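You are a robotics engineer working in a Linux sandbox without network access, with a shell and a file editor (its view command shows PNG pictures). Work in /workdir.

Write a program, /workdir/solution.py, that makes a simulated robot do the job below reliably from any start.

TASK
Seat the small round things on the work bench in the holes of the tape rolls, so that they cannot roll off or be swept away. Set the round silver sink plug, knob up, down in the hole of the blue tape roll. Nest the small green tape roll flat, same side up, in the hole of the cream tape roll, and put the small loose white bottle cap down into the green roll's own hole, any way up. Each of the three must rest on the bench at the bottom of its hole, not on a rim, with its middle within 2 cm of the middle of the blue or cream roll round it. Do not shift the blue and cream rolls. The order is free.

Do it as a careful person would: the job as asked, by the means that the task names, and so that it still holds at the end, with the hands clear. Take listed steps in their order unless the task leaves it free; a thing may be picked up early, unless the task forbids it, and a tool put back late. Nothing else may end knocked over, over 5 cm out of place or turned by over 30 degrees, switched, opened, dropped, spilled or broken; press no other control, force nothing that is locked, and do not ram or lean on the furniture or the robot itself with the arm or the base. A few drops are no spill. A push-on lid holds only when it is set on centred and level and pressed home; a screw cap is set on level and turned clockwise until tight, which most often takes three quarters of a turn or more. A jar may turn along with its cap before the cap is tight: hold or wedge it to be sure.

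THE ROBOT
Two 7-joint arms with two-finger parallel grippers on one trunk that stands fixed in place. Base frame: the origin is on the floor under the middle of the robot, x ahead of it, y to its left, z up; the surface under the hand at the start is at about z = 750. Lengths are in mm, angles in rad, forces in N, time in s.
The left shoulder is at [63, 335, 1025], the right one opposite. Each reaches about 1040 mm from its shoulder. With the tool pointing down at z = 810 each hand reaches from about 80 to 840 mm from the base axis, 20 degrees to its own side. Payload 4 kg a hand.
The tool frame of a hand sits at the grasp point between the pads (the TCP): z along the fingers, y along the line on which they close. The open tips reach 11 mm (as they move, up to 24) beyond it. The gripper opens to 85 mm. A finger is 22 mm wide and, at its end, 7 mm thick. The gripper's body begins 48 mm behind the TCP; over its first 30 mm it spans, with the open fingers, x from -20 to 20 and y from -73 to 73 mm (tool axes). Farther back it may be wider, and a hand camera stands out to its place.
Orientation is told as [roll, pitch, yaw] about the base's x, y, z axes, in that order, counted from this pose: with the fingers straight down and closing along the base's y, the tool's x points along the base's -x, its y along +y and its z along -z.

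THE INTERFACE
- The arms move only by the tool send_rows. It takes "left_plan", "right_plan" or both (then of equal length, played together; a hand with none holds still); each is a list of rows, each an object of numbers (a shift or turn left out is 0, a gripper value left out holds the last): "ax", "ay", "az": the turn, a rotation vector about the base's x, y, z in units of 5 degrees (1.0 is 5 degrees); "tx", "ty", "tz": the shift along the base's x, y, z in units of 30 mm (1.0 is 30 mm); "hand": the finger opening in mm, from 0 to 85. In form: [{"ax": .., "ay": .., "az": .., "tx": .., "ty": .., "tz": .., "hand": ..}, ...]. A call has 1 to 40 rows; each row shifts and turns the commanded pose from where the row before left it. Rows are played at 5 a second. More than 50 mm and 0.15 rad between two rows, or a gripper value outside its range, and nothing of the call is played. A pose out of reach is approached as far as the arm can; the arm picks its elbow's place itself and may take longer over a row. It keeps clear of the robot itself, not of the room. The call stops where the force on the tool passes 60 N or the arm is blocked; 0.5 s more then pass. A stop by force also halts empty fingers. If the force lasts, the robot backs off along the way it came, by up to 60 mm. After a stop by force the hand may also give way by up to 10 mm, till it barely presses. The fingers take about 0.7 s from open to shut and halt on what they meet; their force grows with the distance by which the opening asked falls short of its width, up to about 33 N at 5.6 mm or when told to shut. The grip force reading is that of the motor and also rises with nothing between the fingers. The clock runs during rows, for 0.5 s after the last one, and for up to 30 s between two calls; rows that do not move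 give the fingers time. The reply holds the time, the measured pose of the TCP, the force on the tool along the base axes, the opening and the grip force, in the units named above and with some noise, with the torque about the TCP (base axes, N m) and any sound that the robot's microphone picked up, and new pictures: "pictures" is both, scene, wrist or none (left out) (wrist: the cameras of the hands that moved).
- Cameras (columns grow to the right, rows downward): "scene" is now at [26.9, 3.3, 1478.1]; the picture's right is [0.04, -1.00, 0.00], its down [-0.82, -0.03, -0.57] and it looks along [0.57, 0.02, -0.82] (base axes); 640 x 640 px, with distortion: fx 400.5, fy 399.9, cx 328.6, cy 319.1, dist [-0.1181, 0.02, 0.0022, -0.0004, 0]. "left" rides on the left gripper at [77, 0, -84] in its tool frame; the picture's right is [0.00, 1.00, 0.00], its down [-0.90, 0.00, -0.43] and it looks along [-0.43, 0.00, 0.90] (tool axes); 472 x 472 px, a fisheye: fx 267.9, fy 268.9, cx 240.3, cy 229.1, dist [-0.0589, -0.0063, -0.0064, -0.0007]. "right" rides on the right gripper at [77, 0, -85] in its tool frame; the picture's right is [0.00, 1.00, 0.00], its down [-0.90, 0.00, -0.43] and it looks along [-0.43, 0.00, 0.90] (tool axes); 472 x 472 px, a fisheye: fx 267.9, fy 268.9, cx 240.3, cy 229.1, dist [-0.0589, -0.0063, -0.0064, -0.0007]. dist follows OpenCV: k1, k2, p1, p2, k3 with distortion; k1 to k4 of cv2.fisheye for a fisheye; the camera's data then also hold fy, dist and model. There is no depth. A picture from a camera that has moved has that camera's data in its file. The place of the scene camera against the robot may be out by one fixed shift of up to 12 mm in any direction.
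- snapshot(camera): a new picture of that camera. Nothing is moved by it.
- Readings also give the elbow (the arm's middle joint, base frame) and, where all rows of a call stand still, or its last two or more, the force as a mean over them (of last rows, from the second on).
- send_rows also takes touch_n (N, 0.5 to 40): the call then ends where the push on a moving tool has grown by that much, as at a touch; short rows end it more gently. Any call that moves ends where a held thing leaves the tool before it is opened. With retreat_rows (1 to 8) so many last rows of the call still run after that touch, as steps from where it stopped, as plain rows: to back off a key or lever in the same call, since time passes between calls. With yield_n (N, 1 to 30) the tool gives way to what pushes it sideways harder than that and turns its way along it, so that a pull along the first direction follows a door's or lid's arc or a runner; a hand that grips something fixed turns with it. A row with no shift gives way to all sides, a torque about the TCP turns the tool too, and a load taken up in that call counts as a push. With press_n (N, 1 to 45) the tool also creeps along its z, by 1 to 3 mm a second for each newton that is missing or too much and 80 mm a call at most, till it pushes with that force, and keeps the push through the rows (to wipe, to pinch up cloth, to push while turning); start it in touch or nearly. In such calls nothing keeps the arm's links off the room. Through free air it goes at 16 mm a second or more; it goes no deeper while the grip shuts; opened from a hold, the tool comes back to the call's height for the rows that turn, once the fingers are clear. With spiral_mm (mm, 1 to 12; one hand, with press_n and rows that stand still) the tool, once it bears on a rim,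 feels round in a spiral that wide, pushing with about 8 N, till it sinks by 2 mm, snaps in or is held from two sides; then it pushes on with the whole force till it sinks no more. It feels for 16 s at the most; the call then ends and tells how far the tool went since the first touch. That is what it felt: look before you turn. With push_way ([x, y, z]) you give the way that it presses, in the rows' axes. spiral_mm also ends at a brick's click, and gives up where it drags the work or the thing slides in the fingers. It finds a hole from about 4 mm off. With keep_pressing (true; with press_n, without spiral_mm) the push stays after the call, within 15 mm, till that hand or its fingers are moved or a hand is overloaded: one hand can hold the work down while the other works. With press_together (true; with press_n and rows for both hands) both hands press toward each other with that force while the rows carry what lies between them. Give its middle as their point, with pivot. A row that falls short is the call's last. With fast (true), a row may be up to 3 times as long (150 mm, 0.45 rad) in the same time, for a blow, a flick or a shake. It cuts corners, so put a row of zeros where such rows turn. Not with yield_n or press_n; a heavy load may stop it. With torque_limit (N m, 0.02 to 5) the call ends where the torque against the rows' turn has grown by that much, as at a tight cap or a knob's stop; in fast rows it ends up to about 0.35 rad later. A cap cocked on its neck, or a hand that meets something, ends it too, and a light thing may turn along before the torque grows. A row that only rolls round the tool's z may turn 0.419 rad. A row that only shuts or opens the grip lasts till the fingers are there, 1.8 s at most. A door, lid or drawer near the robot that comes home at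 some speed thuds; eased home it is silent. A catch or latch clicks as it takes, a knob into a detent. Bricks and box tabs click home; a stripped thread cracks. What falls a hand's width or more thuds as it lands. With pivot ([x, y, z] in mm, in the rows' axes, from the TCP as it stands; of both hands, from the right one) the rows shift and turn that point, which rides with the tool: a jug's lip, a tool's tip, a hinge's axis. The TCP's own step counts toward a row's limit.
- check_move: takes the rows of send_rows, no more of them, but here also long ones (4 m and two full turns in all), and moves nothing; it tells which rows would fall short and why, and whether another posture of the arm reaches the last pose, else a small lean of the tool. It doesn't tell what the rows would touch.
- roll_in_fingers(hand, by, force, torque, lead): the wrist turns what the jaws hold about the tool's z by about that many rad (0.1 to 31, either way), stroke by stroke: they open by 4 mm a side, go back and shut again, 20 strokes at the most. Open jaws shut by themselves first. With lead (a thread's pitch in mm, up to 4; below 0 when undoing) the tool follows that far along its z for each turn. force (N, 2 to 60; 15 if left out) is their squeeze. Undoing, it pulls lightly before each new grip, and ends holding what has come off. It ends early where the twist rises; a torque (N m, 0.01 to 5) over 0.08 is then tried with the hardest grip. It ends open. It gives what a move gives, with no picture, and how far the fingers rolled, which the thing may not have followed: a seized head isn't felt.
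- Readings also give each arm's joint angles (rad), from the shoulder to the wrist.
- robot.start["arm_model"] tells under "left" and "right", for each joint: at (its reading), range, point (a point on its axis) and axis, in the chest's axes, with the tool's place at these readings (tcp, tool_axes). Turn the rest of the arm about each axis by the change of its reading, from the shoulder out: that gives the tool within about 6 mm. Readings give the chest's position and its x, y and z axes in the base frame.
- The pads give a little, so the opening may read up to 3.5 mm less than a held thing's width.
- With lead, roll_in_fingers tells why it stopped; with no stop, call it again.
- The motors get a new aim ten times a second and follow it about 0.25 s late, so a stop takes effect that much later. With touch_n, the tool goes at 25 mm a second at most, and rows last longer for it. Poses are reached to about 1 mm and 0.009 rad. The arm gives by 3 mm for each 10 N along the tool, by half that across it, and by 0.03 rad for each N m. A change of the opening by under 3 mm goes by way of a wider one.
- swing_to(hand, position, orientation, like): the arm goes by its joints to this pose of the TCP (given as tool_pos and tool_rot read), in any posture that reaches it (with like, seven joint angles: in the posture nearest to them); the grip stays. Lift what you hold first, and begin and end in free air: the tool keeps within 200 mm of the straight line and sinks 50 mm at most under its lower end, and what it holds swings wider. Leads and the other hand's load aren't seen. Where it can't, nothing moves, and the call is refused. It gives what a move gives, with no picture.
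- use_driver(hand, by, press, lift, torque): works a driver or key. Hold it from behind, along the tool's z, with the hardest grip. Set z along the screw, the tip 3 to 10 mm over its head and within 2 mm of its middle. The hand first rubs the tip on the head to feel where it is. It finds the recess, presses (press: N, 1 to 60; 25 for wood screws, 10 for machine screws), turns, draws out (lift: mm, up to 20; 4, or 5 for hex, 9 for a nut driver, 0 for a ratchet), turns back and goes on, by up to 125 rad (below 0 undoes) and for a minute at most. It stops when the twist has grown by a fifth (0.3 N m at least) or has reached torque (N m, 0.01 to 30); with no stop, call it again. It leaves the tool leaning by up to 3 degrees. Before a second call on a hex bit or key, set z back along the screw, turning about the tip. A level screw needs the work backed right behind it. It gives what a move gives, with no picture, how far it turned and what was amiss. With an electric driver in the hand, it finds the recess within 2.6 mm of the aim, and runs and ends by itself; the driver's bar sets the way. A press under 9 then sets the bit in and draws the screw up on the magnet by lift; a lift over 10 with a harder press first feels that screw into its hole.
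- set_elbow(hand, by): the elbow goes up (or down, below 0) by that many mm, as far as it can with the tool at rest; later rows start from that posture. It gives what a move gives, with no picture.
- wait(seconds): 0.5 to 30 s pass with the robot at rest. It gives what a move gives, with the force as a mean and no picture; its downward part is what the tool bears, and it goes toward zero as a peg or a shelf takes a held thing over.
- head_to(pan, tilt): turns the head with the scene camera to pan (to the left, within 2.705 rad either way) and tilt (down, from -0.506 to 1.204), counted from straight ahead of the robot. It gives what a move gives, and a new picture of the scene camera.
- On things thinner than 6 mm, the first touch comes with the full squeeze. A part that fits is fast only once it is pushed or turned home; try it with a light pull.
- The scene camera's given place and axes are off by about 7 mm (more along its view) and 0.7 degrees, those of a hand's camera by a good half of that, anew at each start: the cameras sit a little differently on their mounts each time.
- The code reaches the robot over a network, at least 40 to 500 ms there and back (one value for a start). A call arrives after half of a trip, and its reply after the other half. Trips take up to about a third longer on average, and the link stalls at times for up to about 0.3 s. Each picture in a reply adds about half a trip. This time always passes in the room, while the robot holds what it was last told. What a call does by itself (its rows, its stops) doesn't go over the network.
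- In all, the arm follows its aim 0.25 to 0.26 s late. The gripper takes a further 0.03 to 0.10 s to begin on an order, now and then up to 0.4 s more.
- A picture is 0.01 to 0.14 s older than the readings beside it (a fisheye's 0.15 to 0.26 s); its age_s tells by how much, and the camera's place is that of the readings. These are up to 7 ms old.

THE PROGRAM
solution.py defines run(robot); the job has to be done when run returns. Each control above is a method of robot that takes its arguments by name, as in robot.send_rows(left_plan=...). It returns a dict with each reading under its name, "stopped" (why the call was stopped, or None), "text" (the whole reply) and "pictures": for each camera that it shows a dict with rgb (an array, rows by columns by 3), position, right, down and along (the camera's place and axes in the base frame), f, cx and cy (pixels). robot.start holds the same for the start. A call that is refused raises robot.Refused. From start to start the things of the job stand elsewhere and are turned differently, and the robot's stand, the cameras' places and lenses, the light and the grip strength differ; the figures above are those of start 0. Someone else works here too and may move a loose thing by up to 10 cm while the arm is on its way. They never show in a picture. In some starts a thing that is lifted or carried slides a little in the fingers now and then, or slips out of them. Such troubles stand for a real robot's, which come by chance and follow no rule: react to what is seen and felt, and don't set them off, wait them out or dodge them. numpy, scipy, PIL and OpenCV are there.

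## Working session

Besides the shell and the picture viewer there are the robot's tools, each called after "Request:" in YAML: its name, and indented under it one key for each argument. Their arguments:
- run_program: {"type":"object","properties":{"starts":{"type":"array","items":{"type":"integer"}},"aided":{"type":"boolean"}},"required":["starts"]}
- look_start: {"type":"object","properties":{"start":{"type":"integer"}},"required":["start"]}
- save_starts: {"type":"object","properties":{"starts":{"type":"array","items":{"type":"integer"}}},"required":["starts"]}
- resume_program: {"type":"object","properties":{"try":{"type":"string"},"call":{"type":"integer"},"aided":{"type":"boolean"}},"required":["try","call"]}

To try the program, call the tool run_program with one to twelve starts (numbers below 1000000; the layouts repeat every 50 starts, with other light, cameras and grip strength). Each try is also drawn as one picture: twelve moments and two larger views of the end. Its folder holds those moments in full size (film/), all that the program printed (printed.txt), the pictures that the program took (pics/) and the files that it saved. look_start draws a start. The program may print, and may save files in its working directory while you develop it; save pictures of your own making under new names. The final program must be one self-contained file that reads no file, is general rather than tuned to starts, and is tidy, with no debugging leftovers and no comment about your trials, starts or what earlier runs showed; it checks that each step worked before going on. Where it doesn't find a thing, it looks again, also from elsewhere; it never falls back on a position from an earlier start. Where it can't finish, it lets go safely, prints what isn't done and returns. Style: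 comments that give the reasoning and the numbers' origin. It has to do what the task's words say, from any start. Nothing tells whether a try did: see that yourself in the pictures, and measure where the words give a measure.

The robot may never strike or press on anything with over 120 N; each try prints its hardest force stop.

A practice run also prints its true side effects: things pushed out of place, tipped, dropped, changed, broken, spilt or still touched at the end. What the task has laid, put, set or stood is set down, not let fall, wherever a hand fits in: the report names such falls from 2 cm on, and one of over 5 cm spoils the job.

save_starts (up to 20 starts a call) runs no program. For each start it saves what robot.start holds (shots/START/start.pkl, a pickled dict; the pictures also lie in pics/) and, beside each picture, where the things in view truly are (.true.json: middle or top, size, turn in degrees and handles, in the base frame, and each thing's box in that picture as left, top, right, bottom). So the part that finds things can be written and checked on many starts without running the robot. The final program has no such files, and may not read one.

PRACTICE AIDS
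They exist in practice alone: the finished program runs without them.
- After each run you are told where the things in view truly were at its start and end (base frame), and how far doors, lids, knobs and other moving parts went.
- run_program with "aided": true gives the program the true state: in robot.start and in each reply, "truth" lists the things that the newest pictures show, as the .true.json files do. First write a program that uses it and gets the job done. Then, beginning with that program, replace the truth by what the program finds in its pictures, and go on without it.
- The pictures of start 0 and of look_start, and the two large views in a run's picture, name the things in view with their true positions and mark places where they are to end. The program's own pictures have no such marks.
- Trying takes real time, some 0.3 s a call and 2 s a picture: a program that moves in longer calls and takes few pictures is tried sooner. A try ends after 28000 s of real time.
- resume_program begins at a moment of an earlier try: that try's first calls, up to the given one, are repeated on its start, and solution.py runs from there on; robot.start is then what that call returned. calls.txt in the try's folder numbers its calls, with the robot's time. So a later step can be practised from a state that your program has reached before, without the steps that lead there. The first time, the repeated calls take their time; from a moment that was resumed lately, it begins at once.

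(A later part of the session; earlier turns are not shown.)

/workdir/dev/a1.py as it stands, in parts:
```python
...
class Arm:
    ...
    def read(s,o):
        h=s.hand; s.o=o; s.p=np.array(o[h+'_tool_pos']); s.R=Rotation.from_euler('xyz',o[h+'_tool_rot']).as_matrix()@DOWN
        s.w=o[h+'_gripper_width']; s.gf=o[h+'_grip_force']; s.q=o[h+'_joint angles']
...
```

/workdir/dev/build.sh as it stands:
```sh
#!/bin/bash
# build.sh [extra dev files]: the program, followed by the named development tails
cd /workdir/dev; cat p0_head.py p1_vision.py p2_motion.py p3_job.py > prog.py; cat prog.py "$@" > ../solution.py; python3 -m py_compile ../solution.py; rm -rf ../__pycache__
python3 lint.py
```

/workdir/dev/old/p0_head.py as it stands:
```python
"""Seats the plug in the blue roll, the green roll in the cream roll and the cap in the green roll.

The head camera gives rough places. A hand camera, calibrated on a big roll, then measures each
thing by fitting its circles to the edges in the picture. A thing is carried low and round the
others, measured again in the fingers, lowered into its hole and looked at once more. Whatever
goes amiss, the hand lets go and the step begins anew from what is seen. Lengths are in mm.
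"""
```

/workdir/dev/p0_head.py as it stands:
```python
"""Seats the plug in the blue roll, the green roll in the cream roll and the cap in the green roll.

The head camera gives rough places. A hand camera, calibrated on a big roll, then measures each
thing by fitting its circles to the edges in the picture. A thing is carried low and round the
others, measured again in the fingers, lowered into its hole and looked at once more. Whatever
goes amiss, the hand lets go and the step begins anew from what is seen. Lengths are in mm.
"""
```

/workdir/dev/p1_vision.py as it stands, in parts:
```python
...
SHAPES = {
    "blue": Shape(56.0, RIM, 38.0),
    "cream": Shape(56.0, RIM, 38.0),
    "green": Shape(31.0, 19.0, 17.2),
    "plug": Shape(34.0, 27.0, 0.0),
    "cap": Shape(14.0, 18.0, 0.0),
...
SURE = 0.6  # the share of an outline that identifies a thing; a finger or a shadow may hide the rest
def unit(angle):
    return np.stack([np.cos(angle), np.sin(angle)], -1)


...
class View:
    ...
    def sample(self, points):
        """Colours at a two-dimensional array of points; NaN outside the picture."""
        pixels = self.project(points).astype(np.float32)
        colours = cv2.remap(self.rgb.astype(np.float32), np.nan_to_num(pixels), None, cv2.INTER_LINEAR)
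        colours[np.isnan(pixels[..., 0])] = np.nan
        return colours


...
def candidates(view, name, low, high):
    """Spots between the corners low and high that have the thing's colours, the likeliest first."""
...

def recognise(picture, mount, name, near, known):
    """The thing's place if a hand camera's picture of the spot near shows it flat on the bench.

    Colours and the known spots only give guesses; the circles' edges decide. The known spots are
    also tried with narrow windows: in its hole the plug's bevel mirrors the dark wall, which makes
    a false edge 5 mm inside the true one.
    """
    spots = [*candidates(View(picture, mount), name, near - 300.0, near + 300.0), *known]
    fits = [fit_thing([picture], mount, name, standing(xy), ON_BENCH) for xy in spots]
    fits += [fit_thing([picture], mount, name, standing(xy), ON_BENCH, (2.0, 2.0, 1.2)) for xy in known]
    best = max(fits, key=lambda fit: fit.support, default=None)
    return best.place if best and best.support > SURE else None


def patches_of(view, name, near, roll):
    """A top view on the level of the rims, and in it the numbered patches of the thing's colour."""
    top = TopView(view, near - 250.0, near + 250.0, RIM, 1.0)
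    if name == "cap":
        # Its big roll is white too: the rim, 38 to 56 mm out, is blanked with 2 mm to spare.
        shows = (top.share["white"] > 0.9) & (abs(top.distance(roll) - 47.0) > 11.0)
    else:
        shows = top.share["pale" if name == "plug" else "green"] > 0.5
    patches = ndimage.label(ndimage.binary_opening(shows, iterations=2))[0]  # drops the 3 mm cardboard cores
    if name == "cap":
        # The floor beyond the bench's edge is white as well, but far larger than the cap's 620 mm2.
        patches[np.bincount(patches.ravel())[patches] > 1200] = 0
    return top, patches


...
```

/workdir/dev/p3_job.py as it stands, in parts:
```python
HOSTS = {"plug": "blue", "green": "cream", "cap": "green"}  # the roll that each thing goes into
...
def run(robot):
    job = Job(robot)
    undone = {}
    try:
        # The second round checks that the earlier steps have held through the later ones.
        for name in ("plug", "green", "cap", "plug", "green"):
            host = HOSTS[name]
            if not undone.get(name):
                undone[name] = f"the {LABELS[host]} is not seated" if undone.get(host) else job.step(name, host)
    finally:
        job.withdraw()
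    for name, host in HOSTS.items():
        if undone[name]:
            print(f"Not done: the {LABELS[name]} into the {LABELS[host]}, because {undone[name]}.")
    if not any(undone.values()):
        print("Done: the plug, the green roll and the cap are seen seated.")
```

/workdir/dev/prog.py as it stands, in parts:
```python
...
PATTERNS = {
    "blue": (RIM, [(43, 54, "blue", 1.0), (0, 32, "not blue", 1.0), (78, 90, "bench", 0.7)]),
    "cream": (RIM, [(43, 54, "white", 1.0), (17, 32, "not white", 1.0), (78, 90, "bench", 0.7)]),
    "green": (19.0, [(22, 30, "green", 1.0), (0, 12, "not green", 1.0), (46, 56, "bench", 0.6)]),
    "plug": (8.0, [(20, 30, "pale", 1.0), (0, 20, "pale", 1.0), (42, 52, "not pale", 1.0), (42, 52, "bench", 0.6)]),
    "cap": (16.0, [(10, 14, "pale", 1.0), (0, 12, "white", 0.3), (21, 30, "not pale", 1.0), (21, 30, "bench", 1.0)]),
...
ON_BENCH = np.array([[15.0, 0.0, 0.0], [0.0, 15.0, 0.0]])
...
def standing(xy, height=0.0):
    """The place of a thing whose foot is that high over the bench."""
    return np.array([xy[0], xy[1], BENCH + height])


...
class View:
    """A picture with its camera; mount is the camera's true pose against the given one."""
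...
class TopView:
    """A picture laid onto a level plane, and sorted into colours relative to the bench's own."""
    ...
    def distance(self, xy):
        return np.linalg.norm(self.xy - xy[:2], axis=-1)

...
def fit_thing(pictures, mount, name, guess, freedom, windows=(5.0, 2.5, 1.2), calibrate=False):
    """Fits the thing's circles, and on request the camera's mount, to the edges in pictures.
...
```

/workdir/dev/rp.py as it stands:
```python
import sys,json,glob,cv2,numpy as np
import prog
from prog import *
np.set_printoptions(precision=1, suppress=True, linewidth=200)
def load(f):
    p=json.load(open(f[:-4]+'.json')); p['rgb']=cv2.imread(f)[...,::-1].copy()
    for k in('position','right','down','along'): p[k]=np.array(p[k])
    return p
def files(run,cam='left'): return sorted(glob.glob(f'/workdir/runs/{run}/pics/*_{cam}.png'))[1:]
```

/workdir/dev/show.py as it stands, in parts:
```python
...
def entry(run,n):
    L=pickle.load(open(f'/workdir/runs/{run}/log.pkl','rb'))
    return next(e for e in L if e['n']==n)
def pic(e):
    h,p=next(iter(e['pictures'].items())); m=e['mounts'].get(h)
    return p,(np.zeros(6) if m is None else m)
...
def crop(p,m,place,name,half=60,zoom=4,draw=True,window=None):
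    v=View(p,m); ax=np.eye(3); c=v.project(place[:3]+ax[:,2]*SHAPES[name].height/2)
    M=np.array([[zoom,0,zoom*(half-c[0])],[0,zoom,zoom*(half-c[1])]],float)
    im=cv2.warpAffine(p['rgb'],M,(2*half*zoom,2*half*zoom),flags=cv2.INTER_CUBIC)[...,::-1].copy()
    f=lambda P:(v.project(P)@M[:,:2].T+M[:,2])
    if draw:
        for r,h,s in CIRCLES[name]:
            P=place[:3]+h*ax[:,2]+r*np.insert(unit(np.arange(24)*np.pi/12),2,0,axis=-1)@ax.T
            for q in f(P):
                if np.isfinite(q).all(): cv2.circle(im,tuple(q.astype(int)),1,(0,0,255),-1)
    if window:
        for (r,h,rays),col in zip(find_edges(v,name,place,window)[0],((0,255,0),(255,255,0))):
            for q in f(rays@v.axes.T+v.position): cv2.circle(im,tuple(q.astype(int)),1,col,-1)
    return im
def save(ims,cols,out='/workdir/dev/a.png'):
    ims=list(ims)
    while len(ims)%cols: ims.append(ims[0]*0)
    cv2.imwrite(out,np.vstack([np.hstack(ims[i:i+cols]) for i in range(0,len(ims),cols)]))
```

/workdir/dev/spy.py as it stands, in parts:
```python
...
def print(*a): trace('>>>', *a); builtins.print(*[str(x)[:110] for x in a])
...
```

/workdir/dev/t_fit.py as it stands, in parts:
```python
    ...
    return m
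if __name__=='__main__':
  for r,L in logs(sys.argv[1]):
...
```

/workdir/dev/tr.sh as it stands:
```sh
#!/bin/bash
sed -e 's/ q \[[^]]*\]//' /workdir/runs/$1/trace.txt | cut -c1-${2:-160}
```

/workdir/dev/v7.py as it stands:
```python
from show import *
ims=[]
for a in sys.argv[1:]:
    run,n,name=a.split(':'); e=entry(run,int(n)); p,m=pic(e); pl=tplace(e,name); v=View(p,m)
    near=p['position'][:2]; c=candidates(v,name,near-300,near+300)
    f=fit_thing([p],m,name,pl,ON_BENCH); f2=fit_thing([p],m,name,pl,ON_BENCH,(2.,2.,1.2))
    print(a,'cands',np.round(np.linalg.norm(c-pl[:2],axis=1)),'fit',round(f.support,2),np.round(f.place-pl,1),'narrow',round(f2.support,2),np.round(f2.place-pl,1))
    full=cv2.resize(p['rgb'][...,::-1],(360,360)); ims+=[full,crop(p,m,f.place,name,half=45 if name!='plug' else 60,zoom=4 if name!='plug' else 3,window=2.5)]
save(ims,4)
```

View /workdir/dev/a.png

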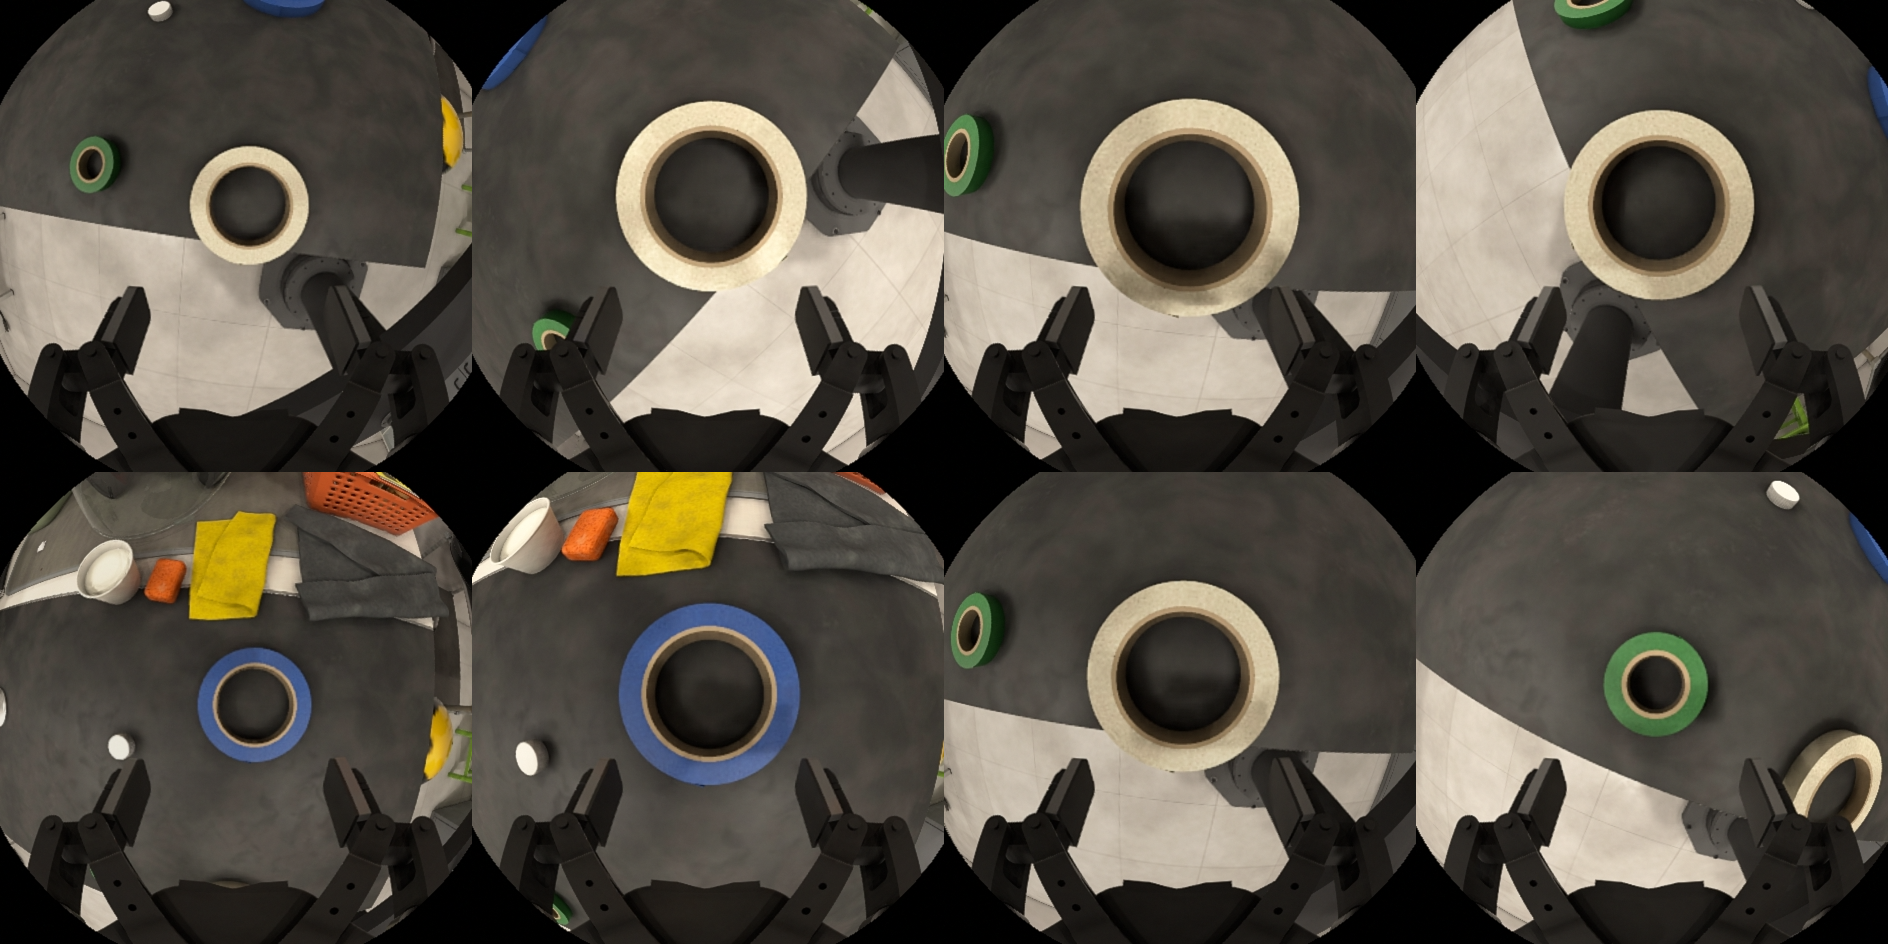

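```bash
cd /workdir/dev; python3 - <<'E'
from rp import *
from show import crop,save
F=files('020_start23')
P=[load(f) for f in F]
fit=fit_thing(P[:4],np.zeros(6),'cream',[standing([484,12]),standing([487,6]),standing([487,6]),standing([487,6])],ON_BENCH,(8.,5.,2.5,1.2),calibrate=True)
print(fit); m=fit.mount
ims=[]
for p in P[4:6]:
    b=fit_thing([p],m,'blue',standing([691,-201]),ON_BENCH); print('blue',b.place,b.support)
    for w in ((5.,2.5,1.2),(2.,2.,1.2)):
        f=fit_thing([p],m,'plug',b.place,ON_BENCH,w); print(' plug',f.place-b.place,f.support)
        ims.append(crop(p,m,f.place,'plug',half=80,zoom=3,window=1.2))
save(ims,4)
E
```

```text
Fit(place=array([487.1,   6.2, 750. ]), support=np.float64(0.9236111111111112), mount=array([ 1.9, -6.9,  1.1, -0. ,  0. ,  0. ]))
blue [ 690.5 -202.   750. ] 0.9930555555555556
 plug [ 0.3 -0.8  0. ] 0.4305555555555556
 plug [ 0.4 -0.8  0. ] 0.4444444444444444
blue [ 690.8 -201.8  750. ] 1.0
 plug [ 0.6 -0.9  0. ] 0.625
 plug [ 0.6 -0.9  0. ] 0.625
```

View /workdir/dev/a.png

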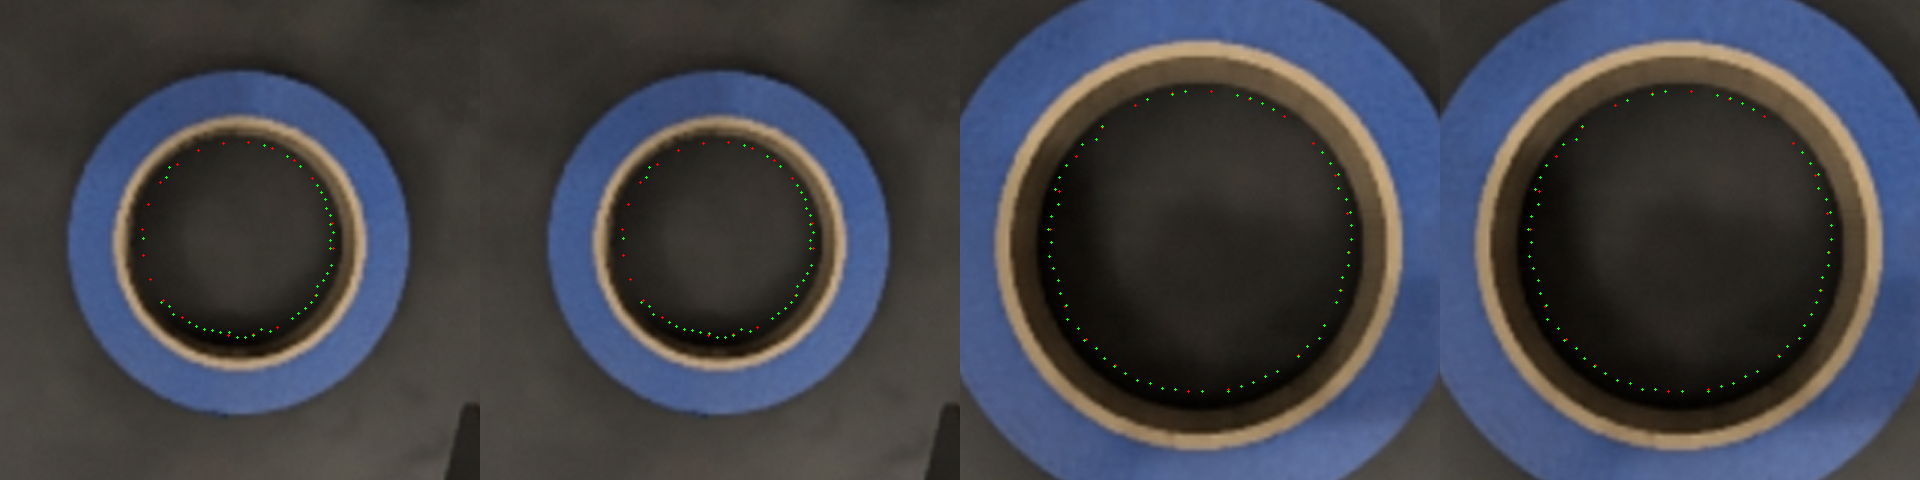

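```bash
cd /workdir/dev; cat > t_col.py <<'E'
from show import *
import glob,collections,multiprocessing as mp
HOST={'plug':'blue','green':'cream','cap':'green'}
def own(p,m,name,xy):
    h,rings=PATTERNS[name]; top=TopView(View(p,m),xy-300,xy+300,h,2.0); d=top.distance(xy)
    a,b,c,_=rings[0]
    return float(top.share[c][(d>=a)&(d<=b)&top.seen].mean()), float(top.share[c][(d<=b)&top.seen].mean())
def one(d):
    out=[]
    try: L=pickle.load(open(d+'/log.pkl','rb'))
    except Exception: return out
    for e in L:
        if e['tag']!='look': continue
        p,m=pic(e)
        if len(m)!=6: continue
        tag=d.split('/')[-1].replace('start','')+'#%d'%e['n']
        for name,(c,t) in e['true'].items():
            c=np.array(c)
            if np.linalg.norm(p['position'][:2]-c[:2])<250 and c[2]<=(763 if name=='plug' else 759) and (t<=1 or t>=179):
                inroll=any(np.linalg.norm(r-c[:2])<12 for r in e['rolls'])
                f=max((fit_thing([p],m,name,standing(c),ON_BENCH,w) for w in ((5.,2.5,1.2),(2.,2.,1.2))),key=lambda f:f.support)
                near=np.linalg.norm(p['position'][:2]-c[:2])<50
                if f.support>0.55 or near: out.append(((name,'true','in' if inroll else 'out','near' if near else 'far'),round(float(f.support),2),*np.round(own(p,m,name,f.place[:2]),2),tag))
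            holes=list(e['rolls']) if name!='cap' else ([np.array(e['true']['green'][0][:2])] if 'green' in e['true'] else [])
            for r in holes:
                if np.linalg.norm(r-c[:2])>70 and np.linalg.norm(p['position'][:2]-r)<150:
                    f=max((fit_thing([p],m,name,standing(r),ON_BENCH,w) for w in ((5.,2.5,1.2),(2.,2.,1.2))),key=lambda f:f.support)
                    if f.support>0.3: out.append(((name,'false'),round(float(f.support),2),*np.round(own(p,m,name,f.place[:2]),2),tag))
    return out
if __name__=='__main__':
    D=sorted(sum((glob.glob('/workdir/runs/'+g) for g in sys.argv[1:]),[]))
    with mp.Pool() as P: R=sum(P.map(one,D),[])
    pickle.dump(R,open('col.pkl','wb'))
    S=collections.defaultdict(list)
    for k,*v in R: S[k].append(tuple(float(x) for x in v[:3])+(v[3],))
    for k,v in sorted(S.items()):
        rev=k[1]=='false'
        print(k,len(v))
        for i,n in enumerate(('sup','ring','disc')): print('    ',n,sorted(v,key=lambda x:x[i],reverse=rev)[:4])
E
nproc; time OMP_NUM_THREADS=1 python3 t_col.py '01[3-9]_*' '021_*'
```

```text
2
('cap', 'false') 103
     sup [(0.97, 0.0, 0.0, '019_55#25'), (0.76, 0.0, 0.0, '013_19#29'), (0.57, 0.0, 0.0, '019_58#25'), (0.57, 0.0, 0.0, '019_64#24')]
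     ring [(0.36, 0.36, 0.45, '016_103#48'), (0.33, 0.34, 0.38, '016_103#49'), (0.42, 0.23, 0.12, '013_14#38'), (0.38, 0.23, 0.12, '013_18#41')]
     disc [(0.36, 0.36, 0.45, '016_103#48'), (0.33, 0.34, 0.38, '016_103#49'), (0.42, 0.23, 0.12, '013_14#38'), (0.38, 0.23, 0.12, '013_18#41')]
('cap', 'true', 'in', 'far') 7
     sup [(0.57, 1.0, 1.0, '016_50#65'), (0.57, 1.0, 1.0, '019_59#65'), (0.61, 1.0, 1.0, '013_14#69'), (0.66, 0.89, 0.94, '019_64#52')]
     ring [(0.67, 0.82, 0.56, '014_2#83'), (0.66, 0.89, 0.94, '019_64#52'), (0.67, 0.91, 0.96, '019_51#53'), (0.67, 0.96, 0.98, '019_62#59')]
     disc [(0.67, 0.82, 0.56, '014_2#83'), (0.66, 0.89, 0.94, '019_64#52'), (0.67, 0.91, 0.96, '019_51#53'), (0.67, 0.96, 0.98, '019_62#59')]
('cap', 'true', 'in', 'near') 62
     sup [(0.76, 0.98, 0.99, '016_67#54'), (0.76, 0.99, 0.99, '016_67#56'), (0.88, 0.99, 1.0, '019_66#56'), (0.9, 0.89, 0.76, '014_17#72')]
     ring [(1.0, 0.81, 0.67, '013_13#134'), (1.0, 0.82, 0.68, '013_6#64'), (1.0, 0.83, 0.7, '013_13#136'), (1.0, 0.83, 0.71, '013_19#79')]
     disc [(1.0, 0.81, 0.67, '013_13#134'), (1.0, 0.82, 0.68, '013_6#64'), (1.0, 0.84, 0.69, '013_6#62'), (1.0, 0.87, 0.69, '015_7#90')]
('cap', 'true', 'out', 'far') 189
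     sup [(0.55, 1.0, 1.0, '016_50#23'), (0.55, 1.0, 1.0, '016_68#43'), (0.56, 1.0, 1.0, '013_18#53'), (0.56, nan, nan, '013_9#27')]
     ring [(0.61, 0.5, 0.42, '016_68#8'), (0.74, 0.71, 0.81, '019_65#22'), (0.72, 0.74, 0.84, '013_6#11'), (0.8, 0.74, 0.8, '019_66#10')]
     disc [(0.61, 0.5, 0.42, '016_68#8'), (0.99, 0.78, 0.44, '014_2#64'), (0.8, 0.74, 0.8, '019_66#10'), (0.74, 0.71, 0.81, '019_65#22')]
('cap', 'true', 'out', 'near') 53
     sup [(0.77, 0.92, 0.73, '014_15#71'), (0.83, 1.0, 0.95, '014_15#74'), (0.85, 0.97, 0.93, '014_15#82'), (0.88, 0.77, 0.57, '014_15#70')]
     ring [(1.0, 0.73, 0.41, '014_17#58'), (0.88, 0.77, 0.57, '014_15#70'), (1.0, 0.8, 0.71, '013_13#120'), (0.94, 0.85, 0.73, '014_17#57')]
     disc [(1.0, 0.73, 0.41, '014_17#58'), (0.88, 0.77, 0.57, '014_15#70'), (1.0, 0.8, 0.71, '013_13#120'), (0.77, 0.92, 0.73, '014_15#71')]
('green', 'false') 70
     sup [(0.53, 0.0, 0.0, '015_12#22'), (0.53, 0.0, 0.0, '015_15#85'), (0.53, 0.0, 0.0, '019_59#25'), (0.52, 0.0, 0.0, '013_19#78')]
     ring [(0.44, 0.0, 0.0, '013_1#21'), (0.42, 0.0, 0.0, '013_1#62'), (0.31, 0.0, 0.0, '013_13#34'), (0.33, 0.0, 0.0, '013_13#135')]
     disc [(0.44, 0.0, 0.0, '013_1#21'), (0.42, 0.0, 0.0, '013_1#62'), (0.31, 0.0, 0.0, '013_13#34'), (0.33, 0.0, 0.0, '013_13#135')]
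('green', 'true', 'in', 'far') 33
     sup [(0.56, 0.41, 0.2, '016_63#46'), (0.61, 0.77, 0.38, '019_60#41'), (0.64, 0.94, 0.46, '013_14#69'), (0.68, 0.84, 0.42, '013_9#56')]
     ring [(0.56, 0.41, 0.2, '016_63#46'), (0.76, 0.77, 0.4, '014_2#83'), (0.61, 0.77, 0.38, '019_60#41'), (0.77, 0.79, 0.4, '014_2#52')]
     disc [(0.56, 0.41, 0.2, '016_63#46'), (0.61, 0.77, 0.38, '019_60#41'), (0.77, 0.79, 0.4, '014_2#52'), (0.76, 0.77, 0.4, '014_2#83')]
('green', 'true', 'in', 'near') 199
     sup [(0.74, 1.0, 0.52, '013_4#113'), (0.75, 1.0, 0.51, '013_4#68'), (0.75, 1.0, 0.51, '013_4#69'), (0.75, 1.0, 0.52, '013_4#97')]
     ring [(0.81, 0.79, 0.41, '013_6#56'), (0.78, 0.8, 0.41, '013_19#69'), (0.78, 0.8, 0.41, '013_19#70'), (0.81, 0.8, 0.41, '013_6#55')]
     disc [(0.78, 0.8, 0.41, '013_19#69'), (0.78, 0.8, 0.41, '013_19#70'), (0.81, 0.8, 0.41, '013_6#55'), (0.81, 0.79, 0.41, '013_6#56')]
('green', 'true', 'out', 'far') 56
     sup [(0.58, 0.98, 0.49, '019_60#24'), (0.59, 0.65, 0.33, '019_58#10'), (0.62, 0.65, 0.32, '019_52#10'), (0.63, 0.56, 0.28, '019_58#11')]
     ring [(0.63, 0.56, 0.28, '019_58#11'), (0.64, 0.63, 0.31, '014_15#10'), (0.66, 0.64, 0.32, '015_15#10'), (0.71, 0.64, 0.33, '016_103#21')]
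     disc [(0.63, 0.56, 0.28, '019_58#11'), (0.64, 0.63, 0.31, '014_15#10'), (0.66, 0.64, 0.32, '015_15#10'), (0.62, 0.65, 0.32, '019_52#10')]
('green', 'true', 'out', 'near') 56
     sup [(0.88, 1.0, 0.5, '019_60#25'), (0.88, 1.0, 0.51, '019_60#26'), (0.92, 1.0, 0.5, '013_18#41'), (0.92, 1.0, 0.52, '013_18#42')]
     ring [(1.0, 1.0, 0.52, '013_1#24'), (1.0, 1.0, 0.52, '013_13#41'), (0.99, 1.0, 0.52, '013_14#26'), (0.92, 1.0, 0.5, '013_18#41')]
     disc [(0.92, 1.0, 0.5, '013_18#41'), (0.98, 1.0, 0.5, '019_52#23'), (0.88, 1.0, 0.5, '019_60#25'), (1.0, 1.0, 0.51, '013_6#27')]
('plug', 'false') 296
     sup [(1.0, 0.1, 0.08, '013_1#38'), (1.0, 0.09, 0.08, '013_1#39'), (1.0, 0.09, 0.08, '013_1#53'), (1.0, 0.1, 0.08, '013_1#54')]
     ring [(0.33, 0.41, 0.63, '016_103#34'), (0.72, 0.28, 0.25, '013_19#69'), (0.72, 0.28, 0.25, '013_19#70'), (0.68, 0.28, 0.21, '015_7#76')]
     disc [(0.33, 0.41, 0.63, '016_103#34'), (0.32, 0.21, 0.41, '014_17#9'), (1.0, 0.16, 0.41, '016_103#64'), (1.0, 0.17, 0.41, '016_103#66')]
('plug', 'true', 'in', 'far') 2
     sup [(0.57, 0.79, 0.83, '015_12#33'), (0.61, 0.84, 0.87, '015_12#60')]
     ring [(0.57, 0.79, 0.83, '015_12#33'), (0.61, 0.84, 0.87, '015_12#60')]
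     disc [(0.57, 0.79, 0.83, '015_12#33'), (0.61, 0.84, 0.87, '015_12#60')]
('plug', 'true', 'in', 'near') 70
     sup [(0.83, 0.68, 0.8, '019_51#23'), (0.83, 0.68, 0.8, '019_51#53'), (0.83, 0.65, 0.78, '019_62#59'), (0.85, 0.67, 0.79, '013_1#21')]
     ring [(1.0, 0.3, 0.46, '013_18#76'), (1.0, 0.32, 0.47, '013_18#39'), (1.0, 0.33, 0.48, '019_55#54'), (1.0, 0.35, 0.5, '016_68#59')]
     disc [(1.0, 0.3, 0.46, '013_18#76'), (1.0, 0.32, 0.47, '013_18#39'), (1.0, 0.33, 0.48, '019_55#54'), (1.0, 0.35, 0.5, '016_68#59')]
('plug', 'true', 'out', 'far') 14
     sup [(0.56, 0.89, 0.94, '014_17#19'), (0.8, 1.0, 0.95, '013_13#19'), (0.83, 0.96, 0.96, '013_18#11'), (0.86, 1.0, 0.99, '013_4#10')]
     ring [(0.56, 0.89, 0.94, '014_17#19'), (1.0, 0.92, 0.89, '019_61#10'), (1.0, 0.94, 0.9, '013_18#10'), (1.0, 0.95, 0.94, '016_57#11')]
     disc [(1.0, 0.92, 0.89, '019_61#10'), (1.0, 0.94, 0.9, '013_18#10'), (0.56, 0.89, 0.94, '014_17#19'), (1.0, 0.95, 0.94, '016_57#11')]
('plug', 'true', 'out', 'near') 75
     sup [(0.61, 1.0, 1.0, '019_62#10'), (0.88, 0.96, 0.96, '014_15#15'), (0.9, 0.99, 0.99, '015_12#10'), (0.92, 1.0, 0.99, '016_67#11')]
     ring [(1.0, 0.91, 0.86, '016_67#10'), (1.0, 0.92, 0.84, '013_13#9'), (1.0, 0.92, 0.84, '013_18#15'), (1.0, 0.92, 0.84, '016_63#9')]
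     disc [(1.0, 0.92, 0.84, '013_13#9'), (1.0, 0.92, 0.84, '013_18#15'), (1.0, 0.92, 0.84, '016_63#9'), (1.0, 0.92, 0.85, '019_66#11')]/workdir/dev/t_col.py:7: RuntimeWarning: Mean of empty slice.
  return float(top.share[c][(d>=a)&(d<=b)&top.seen].mean()), float(top.share[c][(d<=b)&top.seen].mean())
numpy/_core/_methods.py:144: RuntimeWarning: invalid value encountered in divide
  ret = ret.dtype.type(ret / rcount)

real	1m35.269s
user	2m38.529s
sys	0m6.699s
```

```bash
cd /workdir/dev; python3 - <<'E'
import pickle,numpy as np,collections
R=pickle.load(open('col.pkl','rb'))
for name in('plug','cap','green'):
    F=[r for r in R if r[0]==(name,'false') and r[1]>0.5]
    print(name,len(F),np.histogram([r[3] for r in F],[0,.02,.05,.1,.15,.2,.3,.5,1])[0])
    print('  ',[(r[1],float(r[3]),r[4]) for r in sorted([r for r in F if r[3]<0.04],key=lambda r:-r[1])[:8]])
print(np.sort([float(r[3]) for r in R if r[0]==('plug','true','in','near')]))
E
python3 v7.py 019_start55:25:green 013_start18:76:plug 013_start19:69:green 019_start62:10:plug
```

```text
plug 210 [ 7  0 83 24  0 44 52  0]
   [(0.6, 0.0, '014_15#14'), (0.54, 0.0, '014_15#25'), (0.54, 0.0, '019_58#9'), (0.53, 0.0, '013_1#22'), (0.53, 0.0, '014_15#9'), (0.53, 0.0, '015_15#9'), (0.53, 0.0, '021_23#9')]
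cap 6 [6 0 0 0 0 0 0 0]
   [(0.97, 0.0, '019_55#25'), (0.76, 0.0, '013_19#29'), (0.57, 0.0, '019_58#25'), (0.57, 0.0, '019_64#24'), (0.55, 0.0, '016_69#31'), (0.51, 0.0, '019_59#10')]
green 21 [21  0  0  0  0  0  0  0]
   [(0.53, 0.0, '015_12#22'), (0.53, 0.0, '015_15#85'), (0.53, 0.0, '019_59#25'), (0.52, 0.0, '013_19#78'), (0.52, 0.0, '013_4#25'), (0.52, 0.0, '013_6#25'), (0.52, 0.0, '013_6#63'), (0.52, 0.0, '016_57#25')]
[0.46 0.47 0.48 0.5  0.51 0.52 0.54 0.55 0.56 0.56 0.6  0.61 0.61 0.61
 0.61 0.61 0.61 0.61 0.61 0.61 0.62 0.62 0.62 0.63 0.64 0.65 0.65 0.65
 0.66 0.66 0.66 0.68 0.68 0.68 0.69 0.69 0.69 0.69 0.7  0.71 0.72 0.73
 0.73 0.73 0.74 0.74 0.76 0.76 0.77 0.77 0.77 0.78 0.78 0.78 0.78 0.78
 0.79 0.79 0.79 0.79 0.8  0.8  0.84 0.84 0.91 0.92 0.93 0.95 0.99 0.99]
019_start55:25:green cands [ 1. 47. 48. 49.] fit 1.0 [-0.3  0.3  0. ] narrow 1.0 [-0.3  0.3  0. ]
013_start18:76:plug cands [200. 144.] fit 1.0 [-0.5  0.6  0. ] narrow 1.0 [-0.5  0.6  0. ]
013_start19:69:green cands [ 1. 47. 47. 48.] fit 0.77 [0.3 0.4 0. ] narrow 0.77 [0.3 0.4 0. ]
019_start62:10:plug cands [  2. 180. 118. 262.] fit 0.74 [-0.8  1.1  0. ] narrow 0.72 [-0.8  1.1  0. ]
```

View /workdir/dev/a.png

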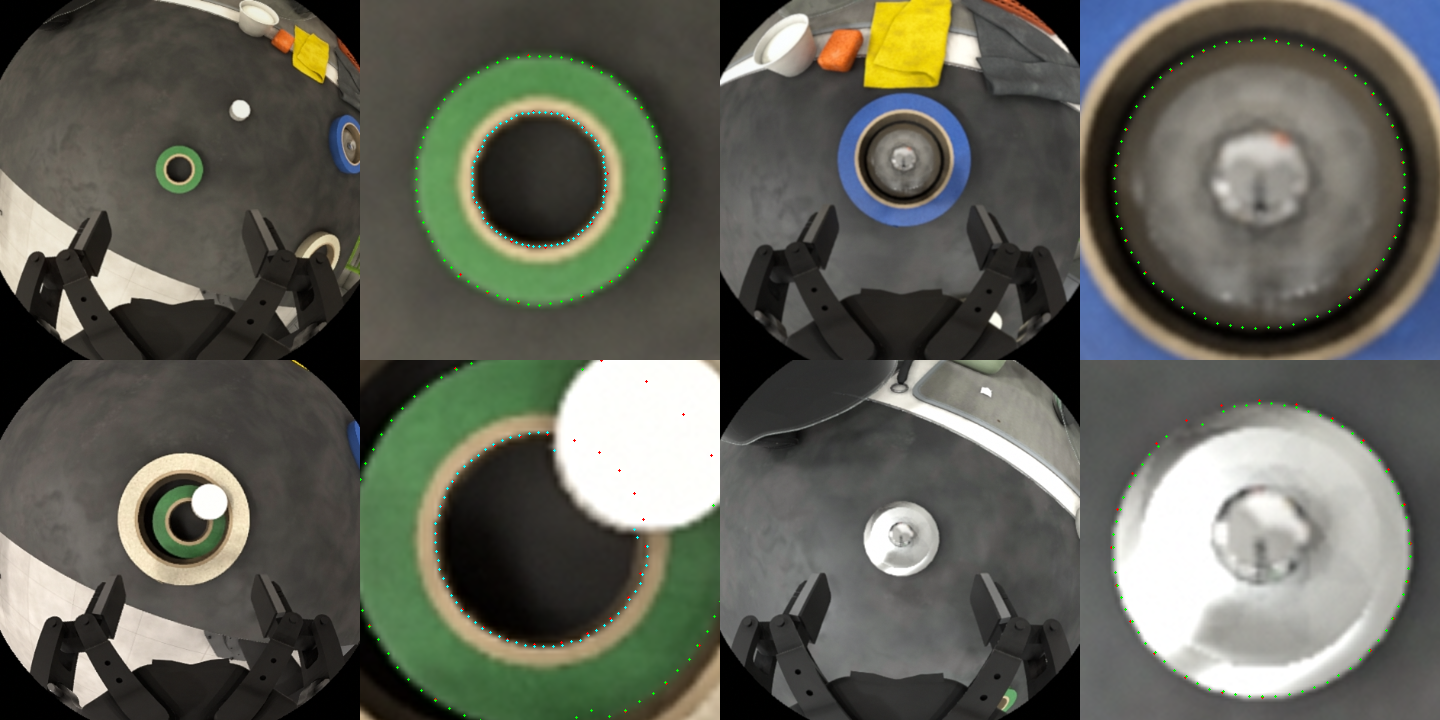

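```bash
cd /workdir/dev; python3 - <<'E'
p=open('p1_vision.py').read()
old=p[p.index('def recognise('):p.index('def patches_of(')]
new='''def has_its_colour(view, name, place):
    """The soft shadow at the foot of an empty hole can pass for a thing's outline, but not for its face."""
    height, rings = PATTERNS[name]
    _, radius, colour, _ = rings[0]
    top = TopView(view, place[:2] - 300.0, place[:2] + 300.0, height, 2.0)
    # A thing's own colour fills over a quarter of its outline, and none of an empty hole.
    return top.share[colour][top.distance(place) < radius].mean() > 0.1


def recognise(picture, mount, name, near, known):
    """The thing's place if a hand camera's picture of the spot near shows it flat on the bench.

    Colour patterns and the known spots give guesses, and the circles' edges bear them out. The
    known spots are also tried with narrow windows: in its hole the plug's bevel mirrors the dark
    wall, which makes a false edge 5 mm inside the true one.
    """
    view = View(picture, mount)
    spots = [*candidates(view, name, near - 300.0, near + 300.0), *known]
    fits = [fit_thing([picture], mount, name, standing(xy), ON_BENCH) for xy in spots]
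    fits += [fit_thing([picture], mount, name, standing(xy), ON_BENCH, (2.0, 2.0, 1.2)) for xy in known]
    fits.sort(key=lambda fit: -fit.support)
    return next((fit.place for fit in fits if fit.support > SURE and has_its_colour(view, name, fit.place)), None)


'''
p=p.replace(old,new); open('p1_vision.py','w').write(p)
p=open('p3_job.py').read()
p=p.replace('''        for name in ("plug", "green", "cap", "plug", "green"):
            host = HOSTS[name]
''','''        for name, host in 2 * list(HOSTS.items()):
''')
open('p3_job.py','w').write(p)
E
./build.sh spy.py
cat > t_rec.py <<'E'
from show import *
import glob,collections,multiprocessing as mp
def one(d):
    out=[]
    try: L=pickle.load(open(d+'/log.pkl','rb'))
    except Exception: return out
    for e in L:
        if e['tag']!='look': continue
        p,m=pic(e)
        if len(m)!=6 or len(e['true'])<3: continue
        tag=d.split('/')[-1].replace('start','')+'#%d'%e['n']
        near=p['position'][:2]; v=View(p,m)
        rolls={}
        for r in e['rolls']:
            c=np.nanmean(v.sample((standing(r,25)+48*np.insert(unit(np.arange(24)*np.pi/12),2,0,axis=-1))[None])[0],0) if np.linalg.norm(r-near)<200 else None
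            if c is not None and np.isfinite(c).all(): rolls['blue' if c[2]>1.3*c[0] else 'cream']=r
        T={k:np.array(c[:2]) for k,(c,t) in e['true'].items()}; T.update(rolls)
        for name in SHAPES:
            if name not in T: continue
            known=[T[o] for o in (name,HOSTS.get(name)) if o in T]
            pl=recognise(p,m,name,near,known)
            flat=name in rolls or (e['true'][name][0][2]<=(763 if name=='plug' else 759) and not 1<e['true'][name][1]<179)
            dist=np.linalg.norm(T[name]-near)
            if pl is None:
                if flat and dist<60: out.append(('miss',name,tag))
            elif np.linalg.norm(pl[:2]-T[name])>max(4,0.05*dist) or not flat: out.append(('wrong',name,tag,round(np.linalg.norm(pl[:2]-T[name]),1),round(dist),e['true'].get(name)))
            else: out.append(('ok',name))
    return out
if __name__=='__main__':
    import warnings; warnings.simplefilter('ignore')
    D=sorted(sum((glob.glob('/workdir/runs/'+g) for g in sys.argv[1:]),[]))
    with mp.Pool() as P: R=sum(P.map(one,D,1),[])
    print(collections.Counter(r[:2] for r in R))
    for r in R:
        if r[0]!='ok': print(r)
E
time OMP_NUM_THREADS=1 python3 t_rec.py '01[3-9]_*' '021_*'
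```

```text
unused [] undefined [] 959 lines; long []
Counter({('ok', 'green'): 349, ('ok', 'cap'): 315, ('ok', 'cream'): 312, ('ok', 'blue'): 195, ('ok', 'plug'): 173, ('wrong', 'plug'): 1, ('wrong', 'green'): 1})
('wrong', 'plug', '014_15#11', np.float64(22.7), 94, ((974.0, 159.0, 763.0), 0))
('wrong', 'green', '016_69#32', np.float64(8.4), 82, ((947.0, 334.0, 759.0), 0))
real	6m29.933s
user	11m53.188s
sys	0m42.594s
```

```bash
cd /workdir/dev; ./tr.sh 014_start15 | grep -A8 -E '^ 10 '; ./tr.sh 016_start69 | grep -B2 -A8 -E '^ 31 '
```

```text
 10   42.6 l look       n14 [867.6 131.3 923.7] w 84.9 0.0  
    look plug 160.0 cap [-0.2 -1.9  0. ] plug [ 0.2 -0.3  0.5]
 11   45.6 l look       n6  [859.8 120.5 826.7] w 84.9 0.0  
          truth plug ((974.0, 159.0, 763.0), 0)
    look plug 60.0 cap [-0.2 -1.9  0. ] plug [-18.7 -12.9   0.5]
    plan ('plug', 'blue') left 0 39 True
 12   48.6 l pick       n6  [950.2 145.9 821.9] w 45.3 0.1  
      fit plug sup 0.14 moved [ 0.3 -2.5  0. ] err [-18.4 -15.4   0.5] 0
>>> plug: it is no longer where it was seen; looking again
 30   89.3 l look       n11 [596.8  88.7 823. ] w 85.3 0.1  
    look cream 60.0 cream [-0.2 -0.2] cap [-0.9 -0.7  0. ]
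 31   93.5 l look       n11 [890.9 267.2 924. ] w 85.3 0.2  
    look green 160.0 green [-0.1  1.   0.5] cap [-0.9 -0.7  0. ]
 32   96.7 l look       n6  [897.9 256.7 823.5] w 85.3 0.0  
          truth green ((947.0, 334.0, 759.0), 0)
    look green 60.0 green [ 0.7 -8.4  0.5]
    plan ('green', 'cream') left 0 33 False
 33   99.5 l pick       n5  [949.4 323.4 808.7] w 85.3 0.1  
      fit green sup 0.09 moved [-0.6 -1.7  0. ] err [  0.1 -10.1   0.5] 0
>>> green roll: it is no longer where it was seen; looking again
```

```bash
cd /workdir/dev; ./build.sh; tail -22 ../solution.py
```

```text
unused [] undefined [] 959 lines; long []
            try:
                self.clear_hand()
                return self.use(None)
            except (Setback, self.robot.Refused) as setback:
                print(f"The hands are not clear yet: {setback}")


def run(robot):
    job = Job(robot)
    undone = {}
    try:
        # The second round checks that the earlier steps have held through the later ones.
        for name, host in 2 * list(HOSTS.items()):
            if not undone.get(name):
                undone[name] = f"the {LABELS[host]} is not seated" if undone.get(host) else job.step(name, host)
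    finally:
        job.withdraw()
    for name, host in HOSTS.items():
        if undone[name]:
            print(f"Not done: the {LABELS[name]} into the {LABELS[host]}, because {undone[name]}.")
    if not any(undone.values()):
        print("Done: the plug, the green roll and the cap are seen seated.")
```

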